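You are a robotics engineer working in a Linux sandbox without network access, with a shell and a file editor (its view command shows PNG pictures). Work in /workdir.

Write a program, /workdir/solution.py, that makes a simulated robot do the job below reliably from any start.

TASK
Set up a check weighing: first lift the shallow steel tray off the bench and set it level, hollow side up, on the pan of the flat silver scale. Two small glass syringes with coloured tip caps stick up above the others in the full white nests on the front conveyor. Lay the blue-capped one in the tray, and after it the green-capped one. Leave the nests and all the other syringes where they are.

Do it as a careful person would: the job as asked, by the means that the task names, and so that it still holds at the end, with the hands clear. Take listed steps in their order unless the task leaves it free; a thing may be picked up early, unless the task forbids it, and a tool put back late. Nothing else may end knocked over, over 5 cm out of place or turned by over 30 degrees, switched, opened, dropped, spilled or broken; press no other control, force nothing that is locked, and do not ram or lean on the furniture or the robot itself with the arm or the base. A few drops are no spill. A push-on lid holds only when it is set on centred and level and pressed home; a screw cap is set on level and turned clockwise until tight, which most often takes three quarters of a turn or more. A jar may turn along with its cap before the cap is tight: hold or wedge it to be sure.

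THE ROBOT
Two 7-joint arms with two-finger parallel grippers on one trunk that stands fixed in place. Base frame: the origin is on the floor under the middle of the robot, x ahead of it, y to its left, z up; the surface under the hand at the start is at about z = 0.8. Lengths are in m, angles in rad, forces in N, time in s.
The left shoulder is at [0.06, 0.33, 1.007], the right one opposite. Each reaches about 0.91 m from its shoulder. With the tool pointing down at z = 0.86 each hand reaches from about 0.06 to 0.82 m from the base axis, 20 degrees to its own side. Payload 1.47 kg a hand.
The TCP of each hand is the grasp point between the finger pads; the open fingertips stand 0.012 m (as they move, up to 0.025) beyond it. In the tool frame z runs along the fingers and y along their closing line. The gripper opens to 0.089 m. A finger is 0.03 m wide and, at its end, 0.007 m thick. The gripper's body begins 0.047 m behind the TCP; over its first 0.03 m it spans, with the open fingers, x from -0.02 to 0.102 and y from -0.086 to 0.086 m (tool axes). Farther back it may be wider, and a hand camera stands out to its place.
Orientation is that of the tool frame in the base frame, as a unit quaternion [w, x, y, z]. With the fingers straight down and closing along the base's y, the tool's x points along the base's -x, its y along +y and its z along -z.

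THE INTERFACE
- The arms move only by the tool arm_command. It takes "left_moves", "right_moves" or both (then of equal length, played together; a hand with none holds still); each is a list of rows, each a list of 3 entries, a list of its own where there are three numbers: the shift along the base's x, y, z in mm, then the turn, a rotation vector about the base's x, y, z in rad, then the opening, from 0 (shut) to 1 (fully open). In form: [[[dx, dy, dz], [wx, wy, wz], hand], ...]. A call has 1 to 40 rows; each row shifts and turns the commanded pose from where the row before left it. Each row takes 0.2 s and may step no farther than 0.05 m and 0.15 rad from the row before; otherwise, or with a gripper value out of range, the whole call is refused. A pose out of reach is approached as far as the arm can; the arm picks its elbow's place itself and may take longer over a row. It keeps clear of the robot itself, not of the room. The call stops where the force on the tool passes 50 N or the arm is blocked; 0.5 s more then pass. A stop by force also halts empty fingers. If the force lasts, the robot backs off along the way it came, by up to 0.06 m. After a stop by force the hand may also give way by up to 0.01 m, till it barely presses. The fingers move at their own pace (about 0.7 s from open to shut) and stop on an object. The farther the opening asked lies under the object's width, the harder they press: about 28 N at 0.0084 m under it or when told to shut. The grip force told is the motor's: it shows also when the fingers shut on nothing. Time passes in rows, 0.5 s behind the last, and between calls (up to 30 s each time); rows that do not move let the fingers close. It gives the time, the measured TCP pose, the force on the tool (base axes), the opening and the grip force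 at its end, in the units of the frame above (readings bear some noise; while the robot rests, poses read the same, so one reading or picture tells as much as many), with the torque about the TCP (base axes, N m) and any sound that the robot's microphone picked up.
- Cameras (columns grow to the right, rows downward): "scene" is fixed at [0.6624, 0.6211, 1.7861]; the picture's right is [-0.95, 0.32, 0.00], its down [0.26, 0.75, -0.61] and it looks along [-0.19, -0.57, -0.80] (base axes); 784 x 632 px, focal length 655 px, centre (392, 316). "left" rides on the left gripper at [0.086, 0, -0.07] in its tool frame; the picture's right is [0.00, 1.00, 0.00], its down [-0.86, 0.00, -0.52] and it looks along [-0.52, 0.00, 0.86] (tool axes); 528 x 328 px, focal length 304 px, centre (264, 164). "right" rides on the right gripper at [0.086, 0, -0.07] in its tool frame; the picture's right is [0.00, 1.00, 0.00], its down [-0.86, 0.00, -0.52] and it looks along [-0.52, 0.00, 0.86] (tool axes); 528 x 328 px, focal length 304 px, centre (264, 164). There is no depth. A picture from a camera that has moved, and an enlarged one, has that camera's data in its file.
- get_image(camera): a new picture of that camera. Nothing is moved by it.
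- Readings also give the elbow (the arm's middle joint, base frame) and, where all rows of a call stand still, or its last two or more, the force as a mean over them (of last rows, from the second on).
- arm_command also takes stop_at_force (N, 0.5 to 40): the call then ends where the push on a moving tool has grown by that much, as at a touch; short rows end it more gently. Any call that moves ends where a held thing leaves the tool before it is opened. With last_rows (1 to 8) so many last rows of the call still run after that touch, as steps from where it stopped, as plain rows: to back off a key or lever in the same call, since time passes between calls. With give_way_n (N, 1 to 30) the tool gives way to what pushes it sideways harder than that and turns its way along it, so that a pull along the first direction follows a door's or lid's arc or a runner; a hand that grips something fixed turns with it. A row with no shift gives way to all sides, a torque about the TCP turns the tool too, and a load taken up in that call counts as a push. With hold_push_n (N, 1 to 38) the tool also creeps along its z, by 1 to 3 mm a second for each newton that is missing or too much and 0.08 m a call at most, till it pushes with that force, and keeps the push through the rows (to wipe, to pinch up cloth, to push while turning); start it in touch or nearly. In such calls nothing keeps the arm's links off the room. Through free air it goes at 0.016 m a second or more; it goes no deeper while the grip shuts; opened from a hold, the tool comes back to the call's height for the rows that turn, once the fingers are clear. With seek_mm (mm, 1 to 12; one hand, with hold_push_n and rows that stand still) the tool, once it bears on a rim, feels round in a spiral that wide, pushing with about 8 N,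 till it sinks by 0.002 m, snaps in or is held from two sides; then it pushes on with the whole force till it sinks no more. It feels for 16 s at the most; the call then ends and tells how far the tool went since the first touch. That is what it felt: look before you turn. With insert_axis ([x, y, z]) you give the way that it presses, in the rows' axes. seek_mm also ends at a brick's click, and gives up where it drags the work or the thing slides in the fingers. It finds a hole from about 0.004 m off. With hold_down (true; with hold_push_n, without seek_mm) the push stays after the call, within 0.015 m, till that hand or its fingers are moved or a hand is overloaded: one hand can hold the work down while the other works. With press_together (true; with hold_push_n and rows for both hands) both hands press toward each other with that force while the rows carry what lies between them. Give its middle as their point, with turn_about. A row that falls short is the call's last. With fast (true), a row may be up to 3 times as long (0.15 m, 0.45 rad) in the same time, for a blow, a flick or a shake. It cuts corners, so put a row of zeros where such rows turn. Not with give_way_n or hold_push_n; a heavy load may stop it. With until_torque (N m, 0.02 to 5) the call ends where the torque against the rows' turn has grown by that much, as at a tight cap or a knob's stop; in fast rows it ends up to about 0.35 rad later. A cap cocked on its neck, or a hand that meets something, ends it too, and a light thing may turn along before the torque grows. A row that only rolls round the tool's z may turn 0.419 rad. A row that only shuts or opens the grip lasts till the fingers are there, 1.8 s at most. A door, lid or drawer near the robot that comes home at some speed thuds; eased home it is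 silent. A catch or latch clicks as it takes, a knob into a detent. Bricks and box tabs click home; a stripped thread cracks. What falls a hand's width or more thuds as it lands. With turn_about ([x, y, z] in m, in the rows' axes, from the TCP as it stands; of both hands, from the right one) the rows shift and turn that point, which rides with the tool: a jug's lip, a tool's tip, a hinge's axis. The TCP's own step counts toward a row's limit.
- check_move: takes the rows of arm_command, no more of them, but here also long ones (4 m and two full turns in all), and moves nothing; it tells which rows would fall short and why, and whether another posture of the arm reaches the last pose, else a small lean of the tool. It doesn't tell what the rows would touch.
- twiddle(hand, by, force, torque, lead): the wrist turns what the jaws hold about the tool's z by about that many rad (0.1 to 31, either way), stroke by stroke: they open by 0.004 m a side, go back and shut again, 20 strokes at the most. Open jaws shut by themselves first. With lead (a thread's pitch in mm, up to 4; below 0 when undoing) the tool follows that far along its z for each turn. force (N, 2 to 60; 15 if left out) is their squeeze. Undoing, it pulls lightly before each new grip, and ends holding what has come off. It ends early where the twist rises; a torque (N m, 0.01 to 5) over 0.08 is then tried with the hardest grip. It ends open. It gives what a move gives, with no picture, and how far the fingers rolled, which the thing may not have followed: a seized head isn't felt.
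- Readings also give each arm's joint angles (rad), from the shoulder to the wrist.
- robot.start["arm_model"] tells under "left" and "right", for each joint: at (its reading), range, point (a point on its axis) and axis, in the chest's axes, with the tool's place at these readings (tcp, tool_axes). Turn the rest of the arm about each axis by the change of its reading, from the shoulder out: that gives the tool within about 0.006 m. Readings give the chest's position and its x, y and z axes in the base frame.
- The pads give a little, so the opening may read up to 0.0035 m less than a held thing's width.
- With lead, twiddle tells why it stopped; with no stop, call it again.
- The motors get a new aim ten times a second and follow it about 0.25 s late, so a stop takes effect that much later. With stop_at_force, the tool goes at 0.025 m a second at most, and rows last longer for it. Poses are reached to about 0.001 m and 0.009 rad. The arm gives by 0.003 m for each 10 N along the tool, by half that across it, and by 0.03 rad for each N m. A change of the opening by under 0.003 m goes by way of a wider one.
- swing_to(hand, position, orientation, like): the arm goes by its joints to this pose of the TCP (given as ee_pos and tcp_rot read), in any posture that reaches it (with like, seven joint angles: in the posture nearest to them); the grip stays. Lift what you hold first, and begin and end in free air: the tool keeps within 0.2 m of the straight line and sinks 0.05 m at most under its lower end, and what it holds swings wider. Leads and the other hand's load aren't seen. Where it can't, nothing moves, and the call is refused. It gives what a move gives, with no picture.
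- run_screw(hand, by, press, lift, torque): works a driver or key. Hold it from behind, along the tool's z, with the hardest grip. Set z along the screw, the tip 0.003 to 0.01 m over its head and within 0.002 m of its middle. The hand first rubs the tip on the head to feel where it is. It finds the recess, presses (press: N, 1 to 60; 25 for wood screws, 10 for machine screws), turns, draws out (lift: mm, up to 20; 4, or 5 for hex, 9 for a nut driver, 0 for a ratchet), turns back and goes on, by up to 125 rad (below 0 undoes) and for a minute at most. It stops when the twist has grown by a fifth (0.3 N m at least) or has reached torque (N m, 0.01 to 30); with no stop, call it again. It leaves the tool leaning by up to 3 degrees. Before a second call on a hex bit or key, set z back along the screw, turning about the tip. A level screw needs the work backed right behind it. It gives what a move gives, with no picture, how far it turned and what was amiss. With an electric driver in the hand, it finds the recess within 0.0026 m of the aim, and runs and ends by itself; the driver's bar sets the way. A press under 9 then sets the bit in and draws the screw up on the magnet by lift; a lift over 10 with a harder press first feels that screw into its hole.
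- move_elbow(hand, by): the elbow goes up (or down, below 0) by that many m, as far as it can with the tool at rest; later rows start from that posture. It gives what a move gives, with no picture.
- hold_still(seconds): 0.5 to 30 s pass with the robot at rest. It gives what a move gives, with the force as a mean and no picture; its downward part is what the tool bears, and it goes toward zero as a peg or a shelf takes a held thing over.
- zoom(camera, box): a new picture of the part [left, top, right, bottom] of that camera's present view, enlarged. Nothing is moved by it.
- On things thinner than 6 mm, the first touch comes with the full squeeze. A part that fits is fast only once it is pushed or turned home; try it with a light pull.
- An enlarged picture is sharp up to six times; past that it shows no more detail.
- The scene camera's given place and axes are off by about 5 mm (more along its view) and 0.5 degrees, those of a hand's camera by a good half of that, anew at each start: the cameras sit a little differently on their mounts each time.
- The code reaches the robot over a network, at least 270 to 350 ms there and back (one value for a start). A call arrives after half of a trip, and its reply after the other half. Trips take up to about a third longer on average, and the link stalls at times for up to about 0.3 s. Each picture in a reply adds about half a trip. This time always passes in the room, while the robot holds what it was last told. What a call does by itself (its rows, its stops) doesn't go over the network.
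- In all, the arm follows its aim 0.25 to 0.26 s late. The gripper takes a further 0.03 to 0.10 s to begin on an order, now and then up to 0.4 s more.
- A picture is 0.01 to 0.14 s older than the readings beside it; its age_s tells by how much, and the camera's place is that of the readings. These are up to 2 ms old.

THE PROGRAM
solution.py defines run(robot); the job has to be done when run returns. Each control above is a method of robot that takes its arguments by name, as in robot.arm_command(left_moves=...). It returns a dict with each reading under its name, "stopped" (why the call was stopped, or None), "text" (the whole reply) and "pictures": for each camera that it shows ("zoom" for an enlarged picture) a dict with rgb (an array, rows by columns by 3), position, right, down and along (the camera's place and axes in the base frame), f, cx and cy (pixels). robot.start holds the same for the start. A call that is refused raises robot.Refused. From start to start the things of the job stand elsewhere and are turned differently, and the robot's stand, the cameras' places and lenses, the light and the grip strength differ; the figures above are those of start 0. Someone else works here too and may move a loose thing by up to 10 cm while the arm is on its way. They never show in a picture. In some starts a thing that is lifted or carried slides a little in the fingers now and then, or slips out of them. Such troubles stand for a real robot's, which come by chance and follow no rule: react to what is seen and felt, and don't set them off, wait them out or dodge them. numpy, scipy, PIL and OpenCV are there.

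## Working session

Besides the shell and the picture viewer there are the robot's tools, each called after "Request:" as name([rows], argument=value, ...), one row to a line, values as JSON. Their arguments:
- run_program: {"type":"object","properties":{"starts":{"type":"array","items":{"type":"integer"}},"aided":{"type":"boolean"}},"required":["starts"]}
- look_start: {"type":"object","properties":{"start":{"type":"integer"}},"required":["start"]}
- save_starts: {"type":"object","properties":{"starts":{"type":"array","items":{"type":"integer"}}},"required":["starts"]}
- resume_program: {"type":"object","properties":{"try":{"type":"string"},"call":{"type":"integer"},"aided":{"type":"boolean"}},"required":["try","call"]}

Start 0 reads:
time_s: 0.0
left_ee_pos: [0.3432, 0.1888, 1.1184]
left_tcp_rot: [0.0, 0.0, 1.0, 0.0]
left_wrist_force: [0.2, 0.5, -0.7]
left_torque: [0.0, 0.0, -0.02]
left_grip_width: 0.0889
left_grasp_force: 0.0
left_joint angles: [1.255, -0.648, -0.517, 2.08, -0.304, 1.639, -2.334]
left_elbow: [0.039, 0.4701, 1.2673]
right_ee_pos: [0.3782, -0.1013, 1.1732]
right_tcp_rot: [0.0, 0.0, 1.0, 0.0]
right_wrist_force: [0.1, -0.5, -0.1]
right_torque: [0.02, 0.0, 0.0]
right_grip_width: 0.0891
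right_grasp_force: 0.2
right_joint angles: [0.794, -0.232, -0.14, 1.688, -0.033, 1.684, -2.487]
right_elbow: [0.0554, -0.3461, 1.3044]
chest position: [-0.0, -0.0001, 1.0069]
chest axes: [[1.0, 0.0, 0.0], [0.0, 1.0, 0.0], [0.0, 0.0, 1.0]]
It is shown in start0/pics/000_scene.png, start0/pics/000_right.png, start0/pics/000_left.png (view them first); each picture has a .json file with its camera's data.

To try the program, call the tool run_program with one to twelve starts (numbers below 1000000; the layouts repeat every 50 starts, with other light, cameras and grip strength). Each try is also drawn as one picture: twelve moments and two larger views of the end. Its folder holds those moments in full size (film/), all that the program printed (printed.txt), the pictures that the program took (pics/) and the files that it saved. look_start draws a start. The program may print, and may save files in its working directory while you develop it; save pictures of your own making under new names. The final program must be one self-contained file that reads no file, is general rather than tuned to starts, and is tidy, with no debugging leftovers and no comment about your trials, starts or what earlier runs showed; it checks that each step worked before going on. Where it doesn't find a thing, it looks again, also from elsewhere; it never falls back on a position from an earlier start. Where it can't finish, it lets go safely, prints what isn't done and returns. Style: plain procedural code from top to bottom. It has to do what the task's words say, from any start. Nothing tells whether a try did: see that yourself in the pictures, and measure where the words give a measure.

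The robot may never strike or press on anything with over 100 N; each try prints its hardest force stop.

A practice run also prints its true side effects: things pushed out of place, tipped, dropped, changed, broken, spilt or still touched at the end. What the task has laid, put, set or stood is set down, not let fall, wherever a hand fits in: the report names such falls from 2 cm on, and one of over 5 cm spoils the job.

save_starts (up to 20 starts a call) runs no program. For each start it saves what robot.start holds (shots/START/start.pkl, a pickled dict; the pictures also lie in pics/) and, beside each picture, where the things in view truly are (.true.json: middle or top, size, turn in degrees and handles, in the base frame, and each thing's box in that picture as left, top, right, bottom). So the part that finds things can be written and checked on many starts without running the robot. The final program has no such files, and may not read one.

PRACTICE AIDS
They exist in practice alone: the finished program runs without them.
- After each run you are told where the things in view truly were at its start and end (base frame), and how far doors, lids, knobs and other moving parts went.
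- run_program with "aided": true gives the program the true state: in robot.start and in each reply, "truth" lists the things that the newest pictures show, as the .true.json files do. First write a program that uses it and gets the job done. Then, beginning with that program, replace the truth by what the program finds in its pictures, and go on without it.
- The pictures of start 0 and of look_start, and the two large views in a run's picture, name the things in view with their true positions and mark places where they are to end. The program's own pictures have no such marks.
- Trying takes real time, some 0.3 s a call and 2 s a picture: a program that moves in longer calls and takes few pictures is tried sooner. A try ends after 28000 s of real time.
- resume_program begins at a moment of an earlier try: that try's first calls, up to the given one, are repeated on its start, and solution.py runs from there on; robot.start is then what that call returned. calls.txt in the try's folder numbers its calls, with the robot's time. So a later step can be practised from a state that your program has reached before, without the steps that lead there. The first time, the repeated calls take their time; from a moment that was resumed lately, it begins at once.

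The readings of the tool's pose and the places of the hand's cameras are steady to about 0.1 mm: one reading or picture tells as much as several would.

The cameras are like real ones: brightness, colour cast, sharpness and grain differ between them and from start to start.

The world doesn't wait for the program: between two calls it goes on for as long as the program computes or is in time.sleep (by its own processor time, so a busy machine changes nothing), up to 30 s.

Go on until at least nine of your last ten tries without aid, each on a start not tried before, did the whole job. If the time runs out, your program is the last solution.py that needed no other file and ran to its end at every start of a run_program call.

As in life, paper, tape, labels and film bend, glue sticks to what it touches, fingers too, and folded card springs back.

```bash
cd /workdir; ls -laR . | head -50; cat start0/pics/*.json; nproc; free -g; python3 -V
```

```text
.:
total 16
drwxr-xr-x  4 agent agent 4096 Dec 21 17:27 .
drwxr-xr-x 22 root  root  4096 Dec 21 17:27 ..
drwxr-xr-x  2 agent agent 4096 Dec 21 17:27 pics
drwxr-xr-x  3 agent agent 4096 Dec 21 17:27 start0

./pics:
total 8
drwxr-xr-x 2 agent agent 4096 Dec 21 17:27 .
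drwxr-xr-x 4 agent agent 4096 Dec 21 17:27 ..

./start0:
total 12
drwxr-xr-x 3 agent agent 4096 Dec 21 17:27 .
drwxr-xr-x 4 agent agent 4096 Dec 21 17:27 ..
drwxr-xr-x 2 agent agent 4096 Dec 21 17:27 pics

./start0/pics:
total 1124
drwxr-xr-x 2 agent agent   4096 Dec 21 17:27 .
drwxr-xr-x 3 agent agent   4096 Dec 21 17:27 ..
-rw-r--r-- 1 agent agent    196 Jan  1  1970 000_left.json
-rw-r--r-- 1 agent agent 214961 Jan  1  1970 000_left.png
-rw-r--r-- 1 agent agent    197 Jan  1  1970 000_right.json
-rw-r--r-- 1 agent agent 235604 Jan  1  1970 000_right.png
-rw-r--r-- 1 agent agent    197 Jan  1  1970 000_scene.json
-rw-r--r-- 1 agent agent 675309 Jan  1  1970 000_scene.png
{"position": [0.2566, 0.1892, 1.1883], "right": [0.002, 1.0, -0.0001], "down": [0.8553, -0.0016, 0.5181], "along": [0.5181, -0.0012, -0.8553], "f": 304.0, "cx": 264.0, "cy": 164.0, "age_s": 0.039}{"position": [0.292, -0.1012, 1.2426], "right": [0.0018, 1.0, -0.0002], "down": [0.8553, -0.0015, 0.5181], "along": [0.5181, -0.0012, -0.8553], "f": 304.0, "cx": 264.0, "cy": 164.0, "age_s": 0.024}{"position": [0.6624, 0.6211, 1.7861], "right": [-0.9471, 0.3211, 0.0], "down": [0.2553, 0.753, -0.6064], "along": [-0.1947, -0.5743, -0.7951], "f": 654.9, "cx": 392.0, "cy": 316.0, "age_s": 0.015}2
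               total        used        free      shared  buff/cache   available
Mem:               3           0           3           0           0           3
Swap:              0           0           0
Python 3.13.15
```

View /workdir/start0/pics/000_scene.png

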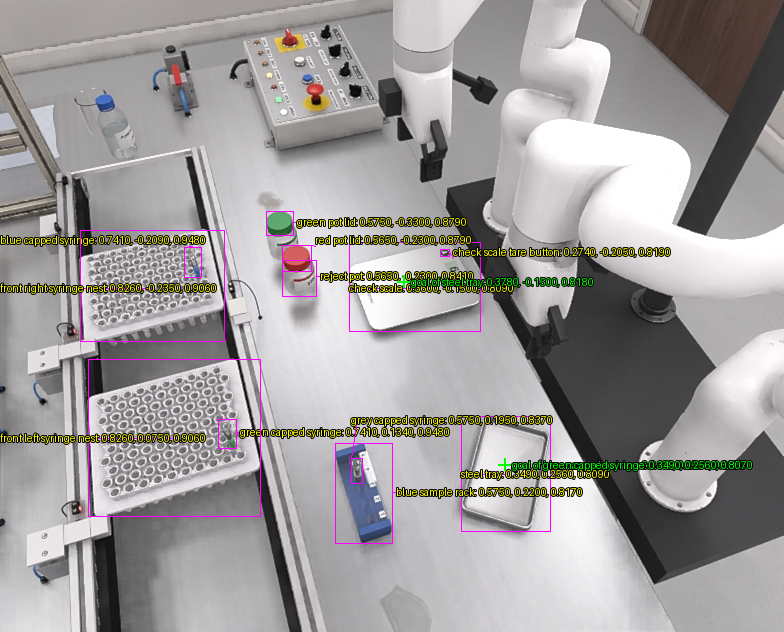

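View /workdir/start0/pics/000_right.png

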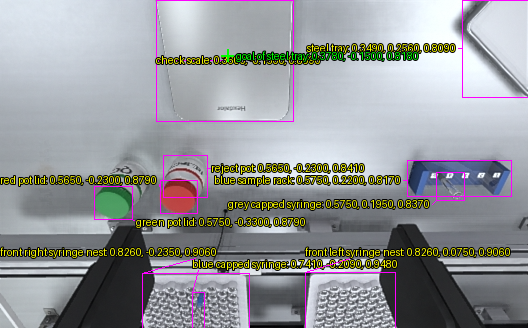

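View /workdir/start0/pics/000_left.png

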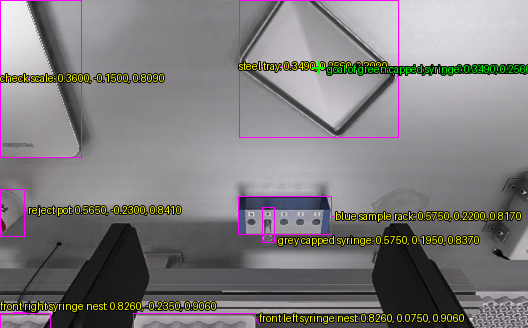

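Request:
save_starts(starts=[0,1,2,3,4,5,6,7,8,9,10,11,12,13,14,15,16,17,18,19])

```text
shots/0: start.pkl, pics/000_scene.true.json, pics/000_right.true.json, pics/000_left.true.json
shots/1: start.pkl, pics/000_scene.true.json, pics/000_right.true.json, pics/000_left.true.json
shots/2: start.pkl, pics/000_scene.true.json, pics/000_right.true.json, pics/000_left.true.json
shots/3: start.pkl, pics/000_scene.true.json, pics/000_right.true.json, pics/000_left.true.json
shots/4: start.pkl, pics/000_scene.true.json, pics/000_right.true.json, pics/000_left.true.json
shots/5: start.pkl, pics/000_scene.true.json, pics/000_right.true.json, pics/000_left.true.json
shots/6: start.pkl, pics/000_scene.true.json, pics/000_right.true.json, pics/000_left.true.json
shots/7: start.pkl, pics/000_scene.true.json, pics/000_right.true.json, pics/000_left.true.json
shots/8: start.pkl, pics/000_scene.true.json, pics/000_right.true.json, pics/000_left.true.json
shots/9: start.pkl, pics/000_scene.true.json, pics/000_right.true.json, pics/000_left.true.json
shots/10: start.pkl, pics/000_scene.true.json, pics/000_right.true.json, pics/000_left.true.json
shots/11: start.pkl, pics/000_scene.true.json, pics/000_right.true.json, pics/000_left.true.json
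shots/12: start.pkl, pics/000_scene.true.json, pics/000_right.true.json, pics/000_left.true.json
shots/13: start.pkl, pics/000_scene.true.json, pics/000_right.true.json, pics/000_left.true.json
shots/14: start.pkl, pics/000_scene.true.json, pics/000_right.true.json, pics/000_left.true.json
shots/15: start.pkl, pics/000_scene.true.json, pics/000_right.true.json, pics/000_left.true.json
shots/16: start.pkl, pics/000_scene.true.json, pics/000_right.true.json, pics/000_left.true.json
shots/17: start.pkl, pics/000_scene.true.json, pics/000_right.true.json, pics/000_left.true.json
shots/18: start.pkl, pics/000_scene.true.json, pics/000_right.true.json, pics/000_left.true.json
shots/19: start.pkl, pics/000_scene.true.json, pics/000_right.true.json, pics/000_left.true.json
```

```bash
cd /workdir; ls -R shots | head -30; ls pics | head; cat shots/0/pics/*scene.true.json; python3 -c "
import pickle
d=pickle.load(open('shots/0/start.pkl','rb'))
for k,v in d.items():
    if k!='pictures': print(k,':',v)
print({k:{a:(b.shape if hasattr(b,'shape') else b) for a,b in v.items()} for k,v in d['pictures'].items()})
"; pip list 2>/dev/null
```

```text
shots:
0
1
10
11
12
13
14
15
16
17
18
19
2
3
4
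5
6
7
8
9

shots/0:
pics
start.pkl

shots/0/pics:
000_left.json
000_left.png
000_left.true.json
{"time_s": 0.0, "things": [{"name": "steel tray", "centre": [0.349, 0.256, 0.809], "size": [0.17, 0.11, 0.018], "yaw": -126.0, "tilt": 0, "foot_top_z": [0.8, 0.818], "box": [461, 416, 550, 531]}, {"name": "check scale pan", "top": [0.378, -0.15, 0.818], "size": [0.146, 0.14], "yaw": -90.0}, {"name": "blue capped syringe", "centre": [0.741, -0.209, 0.948], "size": [0.017, 0.017, 0.064], "yaw": -90.0, "tilt": 0, "foot_top_z": [0.916, 0.98], "box": [184, 247, 201, 277]}, {"name": "green capped syringe", "centre": [0.741, 0.134, 0.948], "size": [0.017, 0.017, 0.064], "yaw": -90.0, "tilt": 0, "foot_top_z": [0.916, 0.98], "box": [218, 419, 236, 448]}, {"name": "front left syringe nest", "centre": [0.826, 0.075, 0.906], "size": [0.2, 0.23, 0.017], "yaw": -90.0, "tilt": 0, "foot_top_z": [0.897, 0.914], "box": [88, 359, 260, 516]}, {"name": "front right syringe nest", "centre": [0.826, -0.235, 0.906], "size": [0.2, 0.23, 0.017], "yaw": -90.0, "tilt": 0, "foot_top_z": [0.897, 0.914], "box": [80, 230, 224, 341]}, {"name": "grey capped syringe", "centre": [0.575, 0.195, 0.837], "size": [0.017, 0.017, 0.064], "yaw": -90.0, "tilt": 0, "foot_top_z": [0.805, 0.869], "box": [351, 458, 362, 483]}, {"name": "check scale", "centre": [0.36, -0.15, 0.809], "size": [0.17, 0.22, 0.018], "yaw": -90.0, "tilt": 0, "foot_top_z": [0.8, 0.818], "box": [349, 242, 480, 331]}, {"name": "red pot lid", "centre": [0.565, -0.23, 0.879], "size": [0.051, 0.051, 0.015], "yaw": -90.0, "tilt": 0, "foot_top_z": [0.871, 0.886], "box": [282, 245, 311, 271]}, {"name": "blue sample rack", "centre": [0.575, 0.22, 0.817], "size": [0.14, 0.048, 0.035], "yaw": -90.0, "tilt": 0, "foot_top_z": [0.8, 0.835], "box": [335, 443, 392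, 543]}, {"name": "check scale tare button", "centre": [0.274, -0.205, 0.819], "handles": [[0.274, -0.205, 0.821]], "moves": "slides", "axis": [0.0, 0.0, -1.0], "now": -0.0, "shut_open": [0.0, 0.002], "box": [440, 249, 449, 256]}, {"name": "reject pot", "centre": [0.565, -0.23, 0.841], "size": [0.06, 0.06, 0.083], "yaw": -90.0, "tilt": 0, "foot_top_z": [0.8, 0.883], "box": [282, 260, 316, 296]}, {"name": "green pot lid", "centre": [0.575, -0.33, 0.879], "size": [0.051, 0.051, 0.015], "yaw": -90.0, "tilt": 0, "foot_top_z": [0.871, 0.886], "box": [266, 211, 293, 235]}]}stopped : None
text : time_s: 0.0
left_ee_pos: [0.3432, 0.1888, 1.1184]
left_tcp_rot: [0.0, 0.0, 1.0, 0.0]
left_wrist_force: [0.2, 0.5, -0.7]
left_torque: [0.0, 0.0, -0.02]
left_grip_width: 0.0889
left_grasp_force: 0.0
left_joint angles: [1.255, -0.648, -0.517, 2.08, -0.304, 1.639, -2.334]
left_elbow: [0.039, 0.4701, 1.2673]
right_ee_pos: [0.3782, -0.1013, 1.1732]
right_tcp_rot: [0.0, 0.0, 1.0, 0.0]
right_wrist_force: [0.1, -0.5, -0.1]
right_torque: [0.02, 0.0, 0.0]
right_grip_width: 0.0891
right_grasp_force: 0.2
right_joint angles: [0.794, -0.232, -0.14, 1.688, -0.033, 1.684, -2.487]
right_elbow: [0.0554, -0.3461, 1.3044]
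chest position: [-0.0, -0.0001, 1.0069]
chest axes: [[1.0, 0.0, 0.0], [0.0, 1.0, 0.0], [0.0, 0.0, 1.0]]
time_s : 0.0
left_ee_pos : [0.3432, 0.1888, 1.1184]
left_tcp_rot : [0.0, 0.0, 1.0, 0.0]
left_wrist_force : [0.2, 0.5, -0.7]
left_torque : [0.0, 0.0, -0.02]
left_grip_width : 0.0889
left_grasp_force : 0.0
left_joint angles : [1.255, -0.648, -0.517, 2.08, -0.304, 1.639, -2.334]
left_elbow : [0.039, 0.4701, 1.2673]
right_ee_pos : [0.3782, -0.1013, 1.1732]
right_tcp_rot : [0.0, 0.0, 1.0, 0.0]
right_wrist_force : [0.1, -0.5, -0.1]
right_torque : [0.02, 0.0, 0.0]
right_grip_width : 0.0891
right_grasp_force : 0.2
right_joint angles : [0.794, -0.232, -0.14, 1.688, -0.033, 1.684, -2.487]
right_elbow : [0.0554, -0.3461, 1.3044]
chest position : [-0.0, -0.0001, 1.0069]
chest axes : [[1.0, 0.0, 0.0], [0.0, 1.0, 0.0], [0.0, 0.0, 1.0]]
arm_model : {'left': {'at': [1.25559, -0.64664, -0.51732, 2.08096, -0.30334, 1.63817, -2.33333], 'range': [[-3.05433, 3.05433], [-2.02458, 2.05949], [-3.05433, 3.05433], [-0.05236, 3.15905], [-3.05433, 3.05433], [-1.65806, 3.10669], [-3.05433, 3.05433]], 'point': [[0.06, 0.33, 0.0], [0.06, 0.33, 0.0], [0.0053, 0.4979, 0.2338], [0.0412, 0.4713, 0.2613], [0.2906, 0.2438, 0.3582], [0.2906, 0.2438, 0.3582], [0.3431, 0.1888, 0.2612]], 'axis': [[0.0, 0.0, -1.0], [0.9507, 0.31, 0.0], [0.1868, -0.5729, -0.7981], [0.704, 0.6446, -0.298], [-0.6891, 0.7215, -0.0673], [0.7231, 0.6907, 0.0001], [0.0, -0.0001, 1.0]], 'slides': [False, False, False, False, False, False, False], 'tcp': [0.3431, 0.1888, 0.1114], 'tool_axes': [[-1.0, 0.0001, 0.0], [0.0001, 1.0, 0.0001], [0.0, 0.0001, -1.0]]}, 'right': {'at': [0.7936, -0.23265, -0.13963, 1.68808, -0.03229, 1.68389, -2.48744], 'range': [[-3.05433, 3.05433], [-2.02458, 2.05949], [-3.05433, 3.05433], [-0.05236, 3.15905], [-3.05433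, 3.05433], [-1.65806, 3.10669], [-3.05433, 3.05433]], 'point': [[0.06, -0.33, 0.0], [0.06, -0.33, 0.0], [0.0126, -0.3782, 0.2851], [0.0533, -0.3472, 0.2971], [0.318, -0.1474, 0.4127], [0.318, -0.1474, 0.4127], [0.3783, -0.1012, 0.3157]], 'axis': [[0.0, 0.0, 1.0], [-0.7129, 0.7012, 0.0], [-0.1617, -0.1644, 0.9731], [-0.6111, 0.7909, 0.0321], [0.7885, 0.6046, 0.1129], [-0.6085, 0.7936, -0.0001], [0.0001, 0.0, -1.0]], 'slides': [False, False, False, False, False, False, False], 'tcp': [0.3783, -0.1012, 0.1659], 'tool_axes': [[-1.0, -0.0001, -0.0001], [-0.0001, 1.0, 0.0], [0.0001, 0.0, -1.0]]}}
{'scene': {'position': (3,), 'right': (3,), 'down': (3,), 'along': (3,), 'f': 654.9, 'cx': 392.0, 'cy': 316.0, 'age_s': 0.015, 'rgb': (632, 784, 3)}, 'right': {'position': (3,), 'right': (3,), 'down': (3,), 'along': (3,), 'f': 304.0, 'cx': 264.0, 'cy': 164.0, 'age_s': 0.024, 'rgb': (328, 528, 3)}, 'left': {'position': (3,), 'right': (3,), 'down': (3,), 'along': (3,), 'f': 304.0, 'cx': 264.0, 'cy': 164.0, 'age_s': 0.039, 'rgb': (328, 528, 3)}}
```

Request:
save_starts(starts=[20,21,22,23,24,25,26,27,28,29,30,31,32,33,34,35,36,37,38,39])

```text
shots/20: start.pkl, pics/000_scene.true.json, pics/000_right.true.json, pics/000_left.true.json
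shots/21: start.pkl, pics/000_scene.true.json, pics/000_right.true.json, pics/000_left.true.json
shots/22: start.pkl, pics/000_scene.true.json, pics/000_right.true.json, pics/000_left.true.json
shots/23: start.pkl, pics/000_scene.true.json, pics/000_right.true.json, pics/000_left.true.json
shots/24: start.pkl, pics/000_scene.true.json, pics/000_right.true.json, pics/000_left.true.json
shots/25: start.pkl, pics/000_scene.true.json, pics/000_right.true.json, pics/000_left.true.json
shots/26: start.pkl, pics/000_scene.true.json, pics/000_right.true.json, pics/000_left.true.json
shots/27: start.pkl, pics/000_scene.true.json, pics/000_right.true.json, pics/000_left.true.json
shots/28: start.pkl, pics/000_scene.true.json, pics/000_right.true.json, pics/000_left.true.json
shots/29: start.pkl, pics/000_scene.true.json, pics/000_right.true.json, pics/000_left.true.json
shots/30: start.pkl, pics/000_scene.true.json, pics/000_right.true.json, pics/000_left.true.json
shots/31: start.pkl, pics/000_scene.true.json, pics/000_right.true.json, pics/000_left.true.json
shots/32: start.pkl, pics/000_scene.true.json, pics/000_right.true.json, pics/000_left.true.json
shots/33: start.pkl, pics/000_scene.true.json, pics/000_right.true.json, pics/000_left.true.json
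shots/34: start.pkl, pics/000_scene.true.json, pics/000_right.true.json, pics/000_left.true.json
shots/35: start.pkl, pics/000_scene.true.json, pics/000_right.true.json, pics/000_left.true.json
shots/36: start.pkl, pics/000_scene.true.json, pics/000_right.true.json, pics/000_left.true.json
shots/37: start.pkl, pics/000_scene.true.json, pics/000_right.true.json, pics/000_left.true.json
shots/38: start.pkl, pics/000_scene.true.json, pics/000_right.true.json, pics/000_left.true.json
shots/39: start.pkl, pics/000_scene.true.json, pics/000_right.true.json, pics/000_left.true.json
```

```bash
cd /workdir; mkdir -p dev; cat > dev/summ.py <<'E'
import json,pickle,glob,numpy as np
for s in range(40):
    T={}
    for c in ['scene','left','right']:
        for t in json.load(open(f'shots/{s}/pics/000_{c}.true.json'))['things']: T.setdefault(t['name'],t)
    d=pickle.load(open(f'shots/{s}/start.pkl','rb'))
    def f(n):
        t=T.get(n)
        if t is None: return 'NONE'
        return f"{t.get('centre',t.get('top'))} {t['yaw']}"
    print(s,'tray',f('steel tray'),T.get('steel tray',{}).get('size'),'pan',f('check scale pan'),T.get('check scale pan',{}).get('size'),'B',f('blue capped syringe'),'G',f('green capped syringe'))
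    print('    nests',f('front left syringe nest'),f('front right syringe nest'),'cam',np.round(d['pictures']['scene']['position'],2),d['pictures']['scene']['f'],d['pictures']['left']['f'])
    if s==0: base=set(T)
    if set(T)-base: print('    extra',set(T)-base)
E
python3 dev/summ.py
```

```text
0 tray [0.349, 0.256, 0.809] -126.0 [0.17, 0.11, 0.018] pan [0.378, -0.15, 0.818] -90.0 [0.146, 0.14] B [0.741, -0.209, 0.948] -90.0 G [0.741, 0.134, 0.948] -90.0
    nests [0.826, 0.075, 0.906] -90.0 [0.826, -0.235, 0.906] -90.0 cam [0.66 0.62 1.79] 654.9 304.0
1 tray [0.462, 0.136, 0.809] 105.0 [0.17, 0.11, 0.018] pan [0.378, -0.15, 0.818] -90.0 [0.146, 0.14] B [0.741, -0.209, 0.948] -90.0 G [0.741, 0.134, 0.948] -90.0
    nests [0.826, 0.074, 0.906] -90.0 [0.826, -0.235, 0.906] -90.0 cam [ 0.77 -0.85  1.47] 697.4 304.0
    extra {'syringe'}
2 tray [0.404, 0.084, 0.809] 44.0 [0.17, 0.11, 0.018] pan [0.378, -0.15, 0.818] -90.0 [0.146, 0.14] B [0.741, -0.209, 0.948] -90.0 G [0.741, 0.134, 0.948] -90.0
    nests [0.826, 0.074, 0.906] -90.0 [0.826, -0.235, 0.906] -90.0 cam [1.18 0.18 1.64] 721.3 304.0
    extra {'syringe', 'quality sample pot'}
3 tray [0.402, 0.132, 0.809] 98.0 [0.17, 0.11, 0.018] pan [0.378, -0.15, 0.818] -90.0 [0.146, 0.14] B [0.741, -0.209, 0.948] -90.0 G [0.741, 0.134, 0.948] -90.0
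    nests [0.826, 0.075, 0.906] -90.0 [0.826, -0.235, 0.906] -90.0 cam [0.8  0.56 1.67] 666.0 304.0
    extra {'syringe', 'quality sample pot'}
4 tray [0.39, 0.232, 0.809] -61.0 [0.17, 0.11, 0.018] pan [0.378, -0.15, 0.818] -90.0 [0.146, 0.14] B [0.741, -0.209, 0.948] -90.0 G [0.741, 0.134, 0.948] -90.0
    nests [0.826, 0.075, 0.906] -90.0 [0.826, -0.235, 0.906] -90.0 cam [1.12 0.62 1.48] 651.6 304.0
    extra {'syringe', 'quality sample pot'}
5 tray [0.402, 0.142, 0.809] 72.0 [0.17, 0.11, 0.018] pan [0.378, -0.15, 0.818] -90.0 [0.146, 0.14] B [0.741, -0.209, 0.948] -90.0 G [0.741, 0.134, 0.948] -90.0
    nests [0.826, 0.074, 0.906] -90.0 [0.826, -0.235, 0.906] -90.0 cam [0.64 0.57 1.73] 688.8 304.0
    extra {'syringe', 'quality sample pot'}
6 tray [0.413, 0.164, 0.809] -19.0 [0.17, 0.11, 0.018] pan [0.378, -0.1, 0.818] -90.0 [0.146, 0.14] B [0.741, -0.159, 0.948] -90.0 G [0.741, 0.184, 0.948] -90.0
    nests [0.826, 0.125, 0.906] -90.0 [0.826, -0.185, 0.906] -90.0 cam [ 1.43 -0.33  1.88] 825.3 304.0
    extra {'syringe', 'quality sample pot'}
7 tray [0.497, 0.04, 0.809] -178.0 [0.17, 0.11, 0.018] pan [0.428, -0.15, 0.818] -90.0 [0.146, 0.14] B [0.791, -0.209, 0.948] -90.0 G [0.791, 0.134, 0.948] -90.0
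    nests [0.876, 0.074, 0.906] -90.0 [0.876, -0.235, 0.906] -90.0 cam [0.81 0.49 1.73] 786.1 304.0
    extra {'syringe'}
8 tray [0.427, 0.187, 0.809] -154.0 [0.17, 0.11, 0.018] pan [0.378, -0.1, 0.818] -90.0 [0.146, 0.14] B [0.741, -0.159, 0.948] -90.0 G [0.741, 0.184, 0.948] -90.0
    nests [0.826, 0.125, 0.906] -90.0 [0.826, -0.185, 0.906] -90.0 cam [ 0.9  -0.73  1.5 ] 718.9 304.0
    extra {'syringe', 'quality sample pot'}
9 tray [0.318, 0.063, 0.809] 77.0 [0.17, 0.11, 0.018] pan [0.378, -0.2, 0.818] -90.0 [0.146, 0.14] B [0.741, -0.259, 0.948] -90.0 G [0.741, 0.084, 0.948] -90.0
    nests [0.826, 0.024, 0.906] -90.0 [0.826, -0.285, 0.906] -90.0 cam [ 0.94 -1.08  1.79] 868.2 304.0
    extra {'syringe', 'quality sample pot'}
10 tray [0.46, 0.073, 0.809] 10.0 [0.17, 0.11, 0.018] pan [0.378, -0.1, 0.818] -90.0 [0.146, 0.14] B [0.741, -0.159, 0.948] -90.0 G [0.741, 0.184, 0.948] -90.0
    nests [0.826, 0.124, 0.906] -90.0 [0.826, -0.185, 0.906] -90.0 cam [0.97 0.37 1.73] 750.6 304.0
    extra {'syringe'}
11 tray [0.387, 0.169, 0.809] 77.0 [0.17, 0.11, 0.018] pan [0.428, -0.2, 0.818] -90.0 [0.146, 0.14] B [0.791, -0.259, 0.948] -90.0 G [0.791, 0.084, 0.948] -90.0
    nests [0.876, 0.024, 0.906] -90.0 [0.876, -0.285, 0.906] -90.0 cam [ 0.88 -0.7   1.69] 604.9 304.0
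    extra {'quality sample pot'}
12 tray [0.319, 0.192, 0.809] 177.0 [0.17, 0.11, 0.018] pan [0.378, -0.15, 0.818] -90.0 [0.146, 0.14] B [0.741, -0.209, 0.948] -90.0 G [0.741, 0.134, 0.948] -90.0
    nests [0.826, 0.074, 0.906] -90.0 [0.826, -0.235, 0.906] -90.0 cam [0.92 0.42 1.77] 620.8 304.0
    extra {'syringe', 'quality sample pot'}
13 tray [0.419, 0.173, 0.809] -117.0 [0.17, 0.11, 0.018] pan [0.378, -0.15, 0.818] -90.0 [0.146, 0.14] B [0.741, -0.209, 0.948] -90.0 G [0.741, 0.134, 0.948] -90.0
    nests [0.826, 0.074, 0.906] -90.0 [0.826, -0.235, 0.906] -90.0 cam [0.88 0.55 1.69] 670.3 304.0
    extra {'syringe'}
14 tray [0.352, 0.039, 0.809] 21.0 [0.17, 0.11, 0.018] pan [0.428, -0.15, 0.818] -90.0 [0.146, 0.14] B [0.791, -0.209, 0.948] -90.0 G [0.791, 0.134, 0.948] -90.0
    nests [0.876, 0.074, 0.906] -90.0 [0.876, -0.235, 0.906] -90.0 cam [1.23 0.41 1.48] 705.9 304.0
15 tray [0.272, 0.341, 0.809] -95.0 [0.17, 0.11, 0.018] pan [0.378, -0.15, 0.818] -90.0 [0.146, 0.14] B [0.741, -0.209, 0.948] -90.0 G [0.741, 0.134, 0.948] -90.0
    nests [0.826, 0.074, 0.906] -90.0 [0.826, -0.235, 0.906] -90.0 cam [0.86 0.74 1.71] 605.7 304.0
    extra {'syringe', 'quality sample pot'}
16 tray [0.347, 0.049, 0.809] -62.0 [0.17, 0.11, 0.018] pan [0.378, -0.15, 0.818] -90.0 [0.146, 0.14] B [0.741, -0.209, 0.948] -90.0 G [0.741, 0.134, 0.948] -90.0
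    nests [0.826, 0.074, 0.906] -90.0 [0.826, -0.235, 0.906] -90.0 cam [ 1.54 -0.04  1.8 ] 868.2 304.0
    extra {'quality sample pot'}
17 tray [0.42, 0.114, 0.809] -2.0 [0.17, 0.11, 0.018] pan [0.378, -0.2, 0.818] -90.0 [0.146, 0.14] B [0.741, -0.259, 0.948] -90.0 G [0.741, 0.084, 0.948] -90.0
    nests [0.826, 0.024, 0.906] -90.0 [0.826, -0.285, 0.906] -90.0 cam [0.77 0.54 1.66] 653.6 304.0
18 tray [0.305, 0.18, 0.809] 101.0 [0.17, 0.11, 0.018] pan [0.378, -0.15, 0.818] -90.0 [0.146, 0.14] B [0.741, -0.209, 0.948] -90.0 G [0.741, 0.134, 0.948] -90.0
    nests [0.826, 0.075, 0.906] -90.0 [0.826, -0.235, 0.906] -90.0 cam [ 1.24 -0.13  1.66] 611.8 304.0
19 tray [0.338, 0.303, 0.809] 119.0 [0.17, 0.11, 0.018] pan [0.378, -0.15, 0.818] -90.0 [0.146, 0.14] B [0.741, -0.209, 0.948] -90.0 G [0.741, 0.134, 0.948] -90.0
    nests [0.826, 0.074, 0.906] -90.0 [0.826, -0.235, 0.906] -90.0 cam [1.17 0.54 1.6 ] 633.6 304.0
    extra {'syringe', 'quality sample pot'}
20 tray [0.399, 0.029, 0.809] -9.0 [0.17, 0.11, 0.018] pan [0.378, -0.2, 0.818] -90.0 [0.146, 0.14] B [0.741, -0.259, 0.948] -90.0 G [0.741, 0.084, 0.948] -90.0
    nests [0.826, 0.024, 0.906] -90.0 [0.826, -0.285, 0.906] -90.0 cam [0.86 0.77 1.86] 868.2 304.0
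    extra {'syringe', 'quality sample pot'}
21 tray [0.53, 0.06, 0.809] 3.0 [0.17, 0.11, 0.018] pan [0.428, -0.15, 0.818] -90.0 [0.146, 0.14] B [0.791, -0.209, 0.948] -90.0 G [0.791, 0.134, 0.948] -90.0
    nests [0.876, 0.074, 0.906] -90.0 [0.876, -0.235, 0.906] -90.0 cam [1.25 0.35 1.5 ] 720.9 304.0
    extra {'quality sample pot'}
22 tray [0.408, 0.173, 0.809] -8.0 [0.17, 0.11, 0.018] pan [0.378, -0.2, 0.818] -90.0 [0.146, 0.14] B [0.741, -0.259, 0.948] -90.0 G [0.741, 0.084, 0.948] -90.0
    nests [0.826, 0.024, 0.906] -90.0 [0.826, -0.285, 0.906] -90.0 cam [0.99 0.52 1.62] 631.7 304.0
23 tray [0.346, 0.145, 0.809] -25.0 [0.17, 0.11, 0.018] pan [0.378, -0.2, 0.818] -90.0 [0.146, 0.14] B [0.741, -0.259, 0.948] -90.0 G [0.741, 0.084, 0.948] -90.0
    nests [0.826, 0.024, 0.906] -90.0 [0.826, -0.285, 0.906] -90.0 cam [1.23 0.48 1.98] 868.2 304.0
    extra {'syringe'}
24 tray [0.416, 0.081, 0.809] 140.0 [0.17, 0.11, 0.018] pan [0.428, -0.15, 0.818] -90.0 [0.146, 0.14] B [0.791, -0.209, 0.948] -90.0 G [0.791, 0.134, 0.948] -90.0
    nests [0.876, 0.074, 0.906] -90.0 [0.876, -0.235, 0.906] -90.0 cam [ 1.21 -0.17  1.7 ] 566.1 304.0
25 tray [0.344, 0.072, 0.809] -47.0 [0.17, 0.11, 0.018] pan [0.378, -0.2, 0.818] -90.0 [0.146, 0.14] B [0.741, -0.259, 0.948] -90.0 G [0.741, 0.084, 0.948] -90.0
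    nests [0.826, 0.024, 0.906] -90.0 [0.826, -0.285, 0.906] -90.0 cam [ 0.98 -0.5   1.75] 538.4 304.0
    extra {'syringe', 'quality sample pot'}
26 tray [0.298, 0.129, 0.809] -127.0 [0.17, 0.11, 0.018] pan [0.378, -0.15, 0.818] -90.0 [0.146, 0.14] B [0.741, -0.209, 0.948] -90.0 G [0.741, 0.134, 0.948] -90.0
    nests [0.826, 0.074, 0.906] -90.0 [0.826, -0.235, 0.906] -90.0 cam [1.31 0.11 1.53] 755.5 304.0
    extra {'quality sample pot'}
27 tray [0.391, 0.127, 0.809] -37.0 [0.17, 0.11, 0.018] pan [0.428, -0.15, 0.818] -90.0 [0.146, 0.14] B [0.791, -0.209, 0.948] -90.0 G [0.791, 0.134, 0.948] -90.0
    nests [0.876, 0.074, 0.906] -90.0 [0.876, -0.235, 0.906] -90.0 cam [0.91 0.53 1.69] 641.2 304.0
28 tray [0.477, 0.237, 0.809] -31.0 [0.17, 0.11, 0.018] pan [0.428, -0.1, 0.818] -90.0 [0.146, 0.14] B [0.791, -0.159, 0.948] -90.0 G [0.791, 0.184, 0.948] -90.0
    nests [0.876, 0.124, 0.906] -90.0 [0.876, -0.185, 0.906] -90.0 cam [1.11 0.88 1.85] 868.2 304.0
    extra {'quality sample pot'}
29 tray [0.386, 0.209, 0.809] 16.0 [0.17, 0.11, 0.018] pan [0.378, -0.15, 0.818] -90.0 [0.146, 0.14] B [0.741, -0.209, 0.948] -90.0 G [0.741, 0.134, 0.948] -90.0
    nests [0.826, 0.074, 0.906] -90.0 [0.826, -0.235, 0.906] -90.0 cam [0.76 0.61 1.7 ] 650.9 304.0
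    extra {'syringe', 'quality sample pot'}
30 tray [0.388, 0.103, 0.809] -153.0 [0.17, 0.11, 0.018] pan [0.378, -0.15, 0.818] -90.0 [0.146, 0.14] B [0.741, -0.209, 0.948] -90.0 G [0.741, 0.134, 0.948] -90.0
    nests [0.826, 0.074, 0.906] -90.0 [0.826, -0.235, 0.906] -90.0 cam [0.82 0.65 1.54] 662.4 304.0
    extra {'syringe', 'quality sample pot'}
31 tray [0.396, 0.223, 0.809] 133.0 [0.17, 0.11, 0.018] pan [0.378, -0.15, 0.818] -90.0 [0.146, 0.14] B [0.741, -0.209, 0.948] -90.0 G [0.741, 0.134, 0.948] -90.0
    nests [0.826, 0.074, 0.906] -90.0 [0.826, -0.235, 0.906] -90.0 cam [0.7  0.76 1.59] 678.0 304.0
    extra {'syringe', 'quality sample pot'}
32 tray [0.522, 0.014, 0.809] 95.0 [0.17, 0.11, 0.018] pan [0.428, -0.2, 0.818] -90.0 [0.146, 0.14] B [0.791, -0.259, 0.948] -90.0 G [0.791, 0.084, 0.948] -90.0
    nests [0.876, 0.025, 0.906] -90.0 [0.876, -0.285, 0.906] -90.0 cam [ 0.88 -0.95  1.95] 868.2 304.0
33 tray [0.372, 0.078, 0.809] 60.0 [0.17, 0.11, 0.018] pan [0.378, -0.2, 0.818] -90.0 [0.146, 0.14] B [0.741, -0.259, 0.948] -90.0 G [0.741, 0.084, 0.948] -90.0
    nests [0.826, 0.024, 0.906] -90.0 [0.826, -0.285, 0.906] -90.0 cam [0.98 0.42 1.66] 653.7 304.0
    extra {'syringe', 'quality sample pot'}
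34 tray [0.292, 0.021, 0.809] 132.0 [0.17, 0.11, 0.018] pan [0.378, -0.2, 0.818] -90.0 [0.146, 0.14] B [0.741, -0.259, 0.948] -90.0 G [0.741, 0.084, 0.948] -90.0
    nests [0.826, 0.024, 0.906] -90.0 [0.826, -0.285, 0.906] -90.0 cam [ 1.3  -0.01  1.54] 696.7 304.0
    extra {'syringe', 'quality sample pot'}
35 tray [0.385, 0.206, 0.809] 178.0 [0.17, 0.11, 0.018] pan [0.378, -0.1, 0.818] -90.0 [0.146, 0.14] B [0.741, -0.159, 0.948] -90.0 G [0.741, 0.184, 0.948] -90.0
    nests [0.826, 0.125, 0.906] -90.0 [0.826, -0.185, 0.906] -90.0 cam [1.01 0.61 1.54] 653.0 304.0
    extra {'syringe', 'quality sample pot'}
36 tray [0.403, 0.188, 0.809] 37.0 [0.17, 0.11, 0.018] pan [0.378, -0.15, 0.818] -90.0 [0.146, 0.14] B [0.741, -0.209, 0.948] -90.0 G [0.741, 0.134, 0.948] -90.0
    nests [0.826, 0.074, 0.906] -90.0 [0.826, -0.235, 0.906] -90.0 cam [ 0.85 -0.57  1.74] 578.0 304.0
    extra {'syringe', 'quality sample pot'}
37 tray [0.421, 0.317, 0.809] 122.0 [0.17, 0.11, 0.018] pan [0.428, -0.15, 0.818] -90.0 [0.146, 0.14] B [0.791, -0.209, 0.948] -90.0 G [0.791, 0.134, 0.948] -90.0
    nests [0.876, 0.075, 0.906] -90.0 [0.876, -0.235, 0.906] -90.0 cam [0.85 0.84 1.57] 658.2 304.0
38 tray [0.337, 0.215, 0.809] 106.0 [0.17, 0.11, 0.018] pan [0.378, -0.1, 0.818] -90.0 [0.146, 0.14] B [0.741, -0.159, 0.948] -90.0 G [0.741, 0.184, 0.948] -90.0
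    nests [0.826, 0.124, 0.906] -90.0 [0.826, -0.185, 0.906] -90.0 cam [ 1.32 -0.23  1.51] 641.1 304.0
    extra {'quality sample pot'}
39 tray [0.353, 0.334, 0.809] 69.0 [0.17, 0.11, 0.018] pan [0.378, -0.1, 0.818] -90.0 [0.146, 0.14] B [0.741, -0.159, 0.948] -90.0 G [0.741, 0.184, 0.948] -90.0
    nests [0.826, 0.124, 0.906] -90.0 [0.826, -0.185, 0.906] -90.0 cam [ 0.92 -0.38  1.81] 509.6 304.0
    extra {'syringe', 'quality sample pot'}
```

```bash
cd /workdir; cat > dev/mont.py <<'E'
import pickle,sys,numpy as np,cv2
def mont(ims,cols,w=None):
    h0,w0=ims[0].shape[:2]
    if w: ims=[cv2.resize(i,(w,int(h0*w/w0)),interpolation=cv2.INTER_AREA) for i in ims]
    while len(ims)%cols: ims.append(np.zeros_like(ims[0]))
    return np.vstack([np.hstack(ims[i:i+cols]) for i in range(0,len(ims),cols)])
if __name__=='__main__':
    cam=sys.argv[1]; ss=[int(x) for x in sys.argv[4:]]
    ims=[]
    for s in ss:
        d=pickle.load(open(f'shots/{s}/start.pkl','rb'))
        im=d['pictures'][cam]['rgb'][:,:,::-1].copy()
        cv2.putText(im,str(s),(5,25),0,0.9,(0,0,255),2); ims.append(im)
    cv2.imwrite(sys.argv[2],mont(ims,int(sys.argv[3])))
E
python3 dev/mont.py scene /tmp/m1.png 2 1 2 4 6;python3 dev/mont.py scene /tmp/m2.png 2 7 16 21 32
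python3 - <<'E'
import json
for s in [1,2,3,7]:
    T={}
    for c in ['scene','left','right']:
        for t in json.load(open(f'/workdir/shots/{s}/pics/000_{c}.true.json'))['things']: 
            if t['name'] in('syringe','quality sample pot'): print(s,c,t)
E
```

```text
1 scene {'name': 'syringe', 'centre': [0.733, 0.152, 0.884], 'size': [0.017, 0.017, 0.064], 'yaw': -90.0, 'tilt': 0, 'foot_top_z': [0.852, 0.916], 'box': [540, 269, 547, 275]}
1 scene {'name': 'syringe', 'centre': [0.733, 0.117, 0.884], 'size': [0.017, 0.017, 0.064], 'yaw': -90.0, 'tilt': 0, 'foot_top_z': [0.852, 0.916], 'box': [538, 280, 549, 286]}
1 scene {'name': 'syringe', 'centre': [0.743, 0.135, 0.884], 'size': [0.017, 0.017, 0.064], 'yaw': -90.0, 'tilt': 0, 'foot_top_z': [0.852, 0.916], 'box': [545, 276, 556, 281]}
1 scene {'name': 'syringe', 'centre': [0.733, 0.083, 0.884], 'size': [0.017, 0.017, 0.064], 'yaw': -90.0, 'tilt': 0, 'foot_top_z': [0.852, 0.916], 'box': [535, 291, 547, 297]}
1 scene {'name': 'syringe', 'centre': [0.753, 0.152, 0.884], 'size': [0.017, 0.017, 0.064], 'yaw': -90.0, 'tilt': 0, 'foot_top_z': [0.852, 0.916], 'box': [553, 271, 563, 277]}
1 left {'name': 'syringe', 'centre': [0.733, 0.152, 0.884], 'size': [0.017, 0.017, 0.064], 'yaw': -90.0, 'tilt': 0, 'foot_top_z': [0.852, 0.916], 'box': [228, 289, 239, 296]}
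1 left {'name': 'syringe', 'centre': [0.733, 0.117, 0.884], 'size': [0.017, 0.017, 0.064], 'yaw': -90.0, 'tilt': 0, 'foot_top_z': [0.852, 0.916], 'box': [205, 288, 216, 296]}
1 left {'name': 'syringe', 'centre': [0.743, 0.135, 0.884], 'size': [0.017, 0.017, 0.064], 'yaw': -90.0, 'tilt': 0, 'foot_top_z': [0.852, 0.916], 'box': [217, 293, 228, 300]}
1 left {'name': 'syringe', 'centre': [0.733, 0.083, 0.884], 'size': [0.017, 0.017, 0.064], 'yaw': -90.0, 'tilt': 0, 'foot_top_z': [0.852, 0.916], 'box': [182, 288, 193, 296]}
1 left {'name': 'syringe', 'centre': [0.753, 0.152, 0.884], 'size': [0.017, 0.017, 0.064], 'yaw': -90.0, 'tilt': 0, 'foot_top_z': [0.852, 0.916], 'box': [229, 297, 240, 304]}
1 right {'name': 'syringe', 'centre': [0.733, 0.152, 0.884], 'size': [0.017, 0.017, 0.064], 'yaw': -90.0, 'tilt': 0, 'foot_top_z': [0.852, 0.916]}
1 right {'name': 'syringe', 'centre': [0.733, 0.117, 0.884], 'size': [0.017, 0.017, 0.064], 'yaw': -90.0, 'tilt': 0, 'foot_top_z': [0.852, 0.916]}
1 right {'name': 'syringe', 'centre': [0.743, 0.135, 0.884], 'size': [0.017, 0.017, 0.064], 'yaw': -90.0, 'tilt': 0, 'foot_top_z': [0.852, 0.916]}
1 right {'name': 'syringe', 'centre': [0.733, 0.083, 0.884], 'size': [0.017, 0.017, 0.064], 'yaw': -90.0, 'tilt': 0, 'foot_top_z': [0.852, 0.916]}
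1 right {'name': 'syringe', 'centre': [0.753, 0.152, 0.884], 'size': [0.017, 0.017, 0.064], 'yaw': -90.0, 'tilt': 0, 'foot_top_z': [0.852, 0.916]}
2 scene {'name': 'quality sample pot', 'centre': [0.575, -0.33, 0.841], 'size': [0.06, 0.06, 0.083], 'yaw': -90.0, 'tilt': 0, 'foot_top_z': [0.8, 0.883], 'box': [267, 278, 309, 323]}
2 scene {'name': 'syringe', 'centre': [0.733, -0.158, 0.884], 'size': [0.017, 0.017, 0.064], 'yaw': -90.0, 'tilt': 0, 'foot_top_z': [0.852, 0.916], 'box': [315, 372, 329, 409]}
2 scene {'name': 'syringe', 'centre': [0.733, -0.192, 0.884], 'size': [0.017, 0.017, 0.064], 'yaw': -90.0, 'tilt': 0, 'foot_top_z': [0.852, 0.916], 'box': [293, 362, 306, 372]}
2 left {'name': 'quality sample pot', 'centre': [0.575, -0.33, 0.841], 'size': [0.06, 0.06, 0.083], 'yaw': -90.0, 'tilt': 0, 'foot_top_z': [0.8, 0.883], 'box': [0, 155, 28, 200]}
2 left {'name': 'syringe', 'centre': [0.733, -0.158, 0.884], 'size': [0.017, 0.017, 0.064], 'yaw': -90.0, 'tilt': 0, 'foot_top_z': [0.852, 0.916]}
2 left {'name': 'syringe', 'centre': [0.733, -0.192, 0.884], 'size': [0.017, 0.017, 0.064], 'yaw': -90.0, 'tilt': 0, 'foot_top_z': [0.852, 0.916]}
2 right {'name': 'quality sample pot', 'centre': [0.575, -0.33, 0.841], 'size': [0.06, 0.06, 0.083], 'yaw': -90.0, 'tilt': 0, 'foot_top_z': [0.8, 0.883], 'box': [129, 188, 179, 238]}
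2 right {'name': 'syringe', 'centre': [0.733, -0.158, 0.884], 'size': [0.017, 0.017, 0.064], 'yaw': -90.0, 'tilt': 0, 'foot_top_z': [0.852, 0.916]}
2 right {'name': 'syringe', 'centre': [0.733, -0.192, 0.884], 'size': [0.017, 0.017, 0.064], 'yaw': -90.0, 'tilt': 0, 'foot_top_z': [0.852, 0.916]}
3 scene {'name': 'quality sample pot', 'centre': [0.575, -0.33, 0.841], 'size': [0.06, 0.06, 0.083], 'yaw': -90.0, 'tilt': 0, 'foot_top_z': [0.8, 0.883], 'box': [275, 244, 310, 281]}
3 scene {'name': 'syringe', 'centre': [0.733, -0.158, 0.884], 'size': [0.017, 0.017, 0.064], 'yaw': -90.0, 'tilt': 0, 'foot_top_z': [0.852, 0.916], 'box': [221, 313, 236, 345]}
3 scene {'name': 'syringe', 'centre': [0.733, -0.192, 0.884], 'size': [0.017, 0.017, 0.064], 'yaw': -90.0, 'tilt': 0, 'foot_top_z': [0.852, 0.916], 'box': [216, 298, 227, 306]}
3 left {'name': 'quality sample pot', 'centre': [0.575, -0.33, 0.841], 'size': [0.06, 0.06, 0.083], 'yaw': -90.0, 'tilt': 0, 'foot_top_z': [0.8, 0.883], 'box': [0, 155, 26, 198]}
3 left {'name': 'syringe', 'centre': [0.733, -0.158, 0.884], 'size': [0.017, 0.017, 0.064], 'yaw': -90.0, 'tilt': 0, 'foot_top_z': [0.852, 0.916]}
3 left {'name': 'syringe', 'centre': [0.733, -0.192, 0.884], 'size': [0.017, 0.017, 0.064], 'yaw': -90.0, 'tilt': 0, 'foot_top_z': [0.852, 0.916]}
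3 right {'name': 'quality sample pot', 'centre': [0.575, -0.33, 0.841], 'size': [0.06, 0.06, 0.083], 'yaw': -90.0, 'tilt': 0, 'foot_top_z': [0.8, 0.883], 'box': [94, 175, 148, 212]}
3 right {'name': 'syringe', 'centre': [0.733, -0.158, 0.884], 'size': [0.017, 0.017, 0.064], 'yaw': -90.0, 'tilt': 0, 'foot_top_z': [0.852, 0.916], 'box': [232, 312, 242, 319]}
3 right {'name': 'syringe', 'centre': [0.733, -0.192, 0.884], 'size': [0.017, 0.017, 0.064], 'yaw': -90.0, 'tilt': 0, 'foot_top_z': [0.852, 0.916], 'box': [209, 312, 220, 320]}
7 scene {'name': 'syringe', 'centre': [0.783, 0.152, 0.884], 'size': [0.017, 0.017, 0.064], 'yaw': -90.0, 'tilt': 0, 'foot_top_z': [0.852, 0.916], 'box': [311, 526, 327, 541]}
7 scene {'name': 'syringe', 'centre': [0.783, 0.117, 0.884], 'size': [0.017, 0.017, 0.064], 'yaw': -90.0, 'tilt': 0, 'foot_top_z': [0.852, 0.916], 'box': [309, 498, 318, 512]}
7 scene {'name': 'syringe', 'centre': [0.793, 0.135, 0.884], 'size': [0.017, 0.017, 0.064], 'yaw': -90.0, 'tilt': 0, 'foot_top_z': [0.852, 0.916], 'box': [298, 516, 314, 530]}
7 left {'name': 'syringe', 'centre': [0.783, 0.152, 0.884], 'size': [0.017, 0.017, 0.064], 'yaw': -90.0, 'tilt': 0, 'foot_top_z': [0.852, 0.916], 'box': [232, 317, 243, 324]}
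7 left {'name': 'syringe', 'centre': [0.783, 0.117, 0.884], 'size': [0.017, 0.017, 0.064], 'yaw': -90.0, 'tilt': 0, 'foot_top_z': [0.852, 0.916], 'box': [209, 317, 220, 324]}
7 left {'name': 'syringe', 'centre': [0.793, 0.135, 0.884], 'size': [0.017, 0.017, 0.064], 'yaw': -90.0, 'tilt': 0, 'foot_top_z': [0.852, 0.916], 'box': [221, 320, 232, 327]}
7 right {'name': 'syringe', 'centre': [0.783, 0.152, 0.884], 'size': [0.017, 0.017, 0.064], 'yaw': -90.0, 'tilt': 0, 'foot_top_z': [0.852, 0.916]}
7 right {'name': 'syringe', 'centre': [0.783, 0.117, 0.884], 'size': [0.017, 0.017, 0.064], 'yaw': -90.0, 'tilt': 0, 'foot_top_z': [0.852, 0.916]}
7 right {'name': 'syringe', 'centre': [0.793, 0.135, 0.884], 'size': [0.017, 0.017, 0.064], 'yaw': -90.0, 'tilt': 0, 'foot_top_z': [0.852, 0.916]}
```

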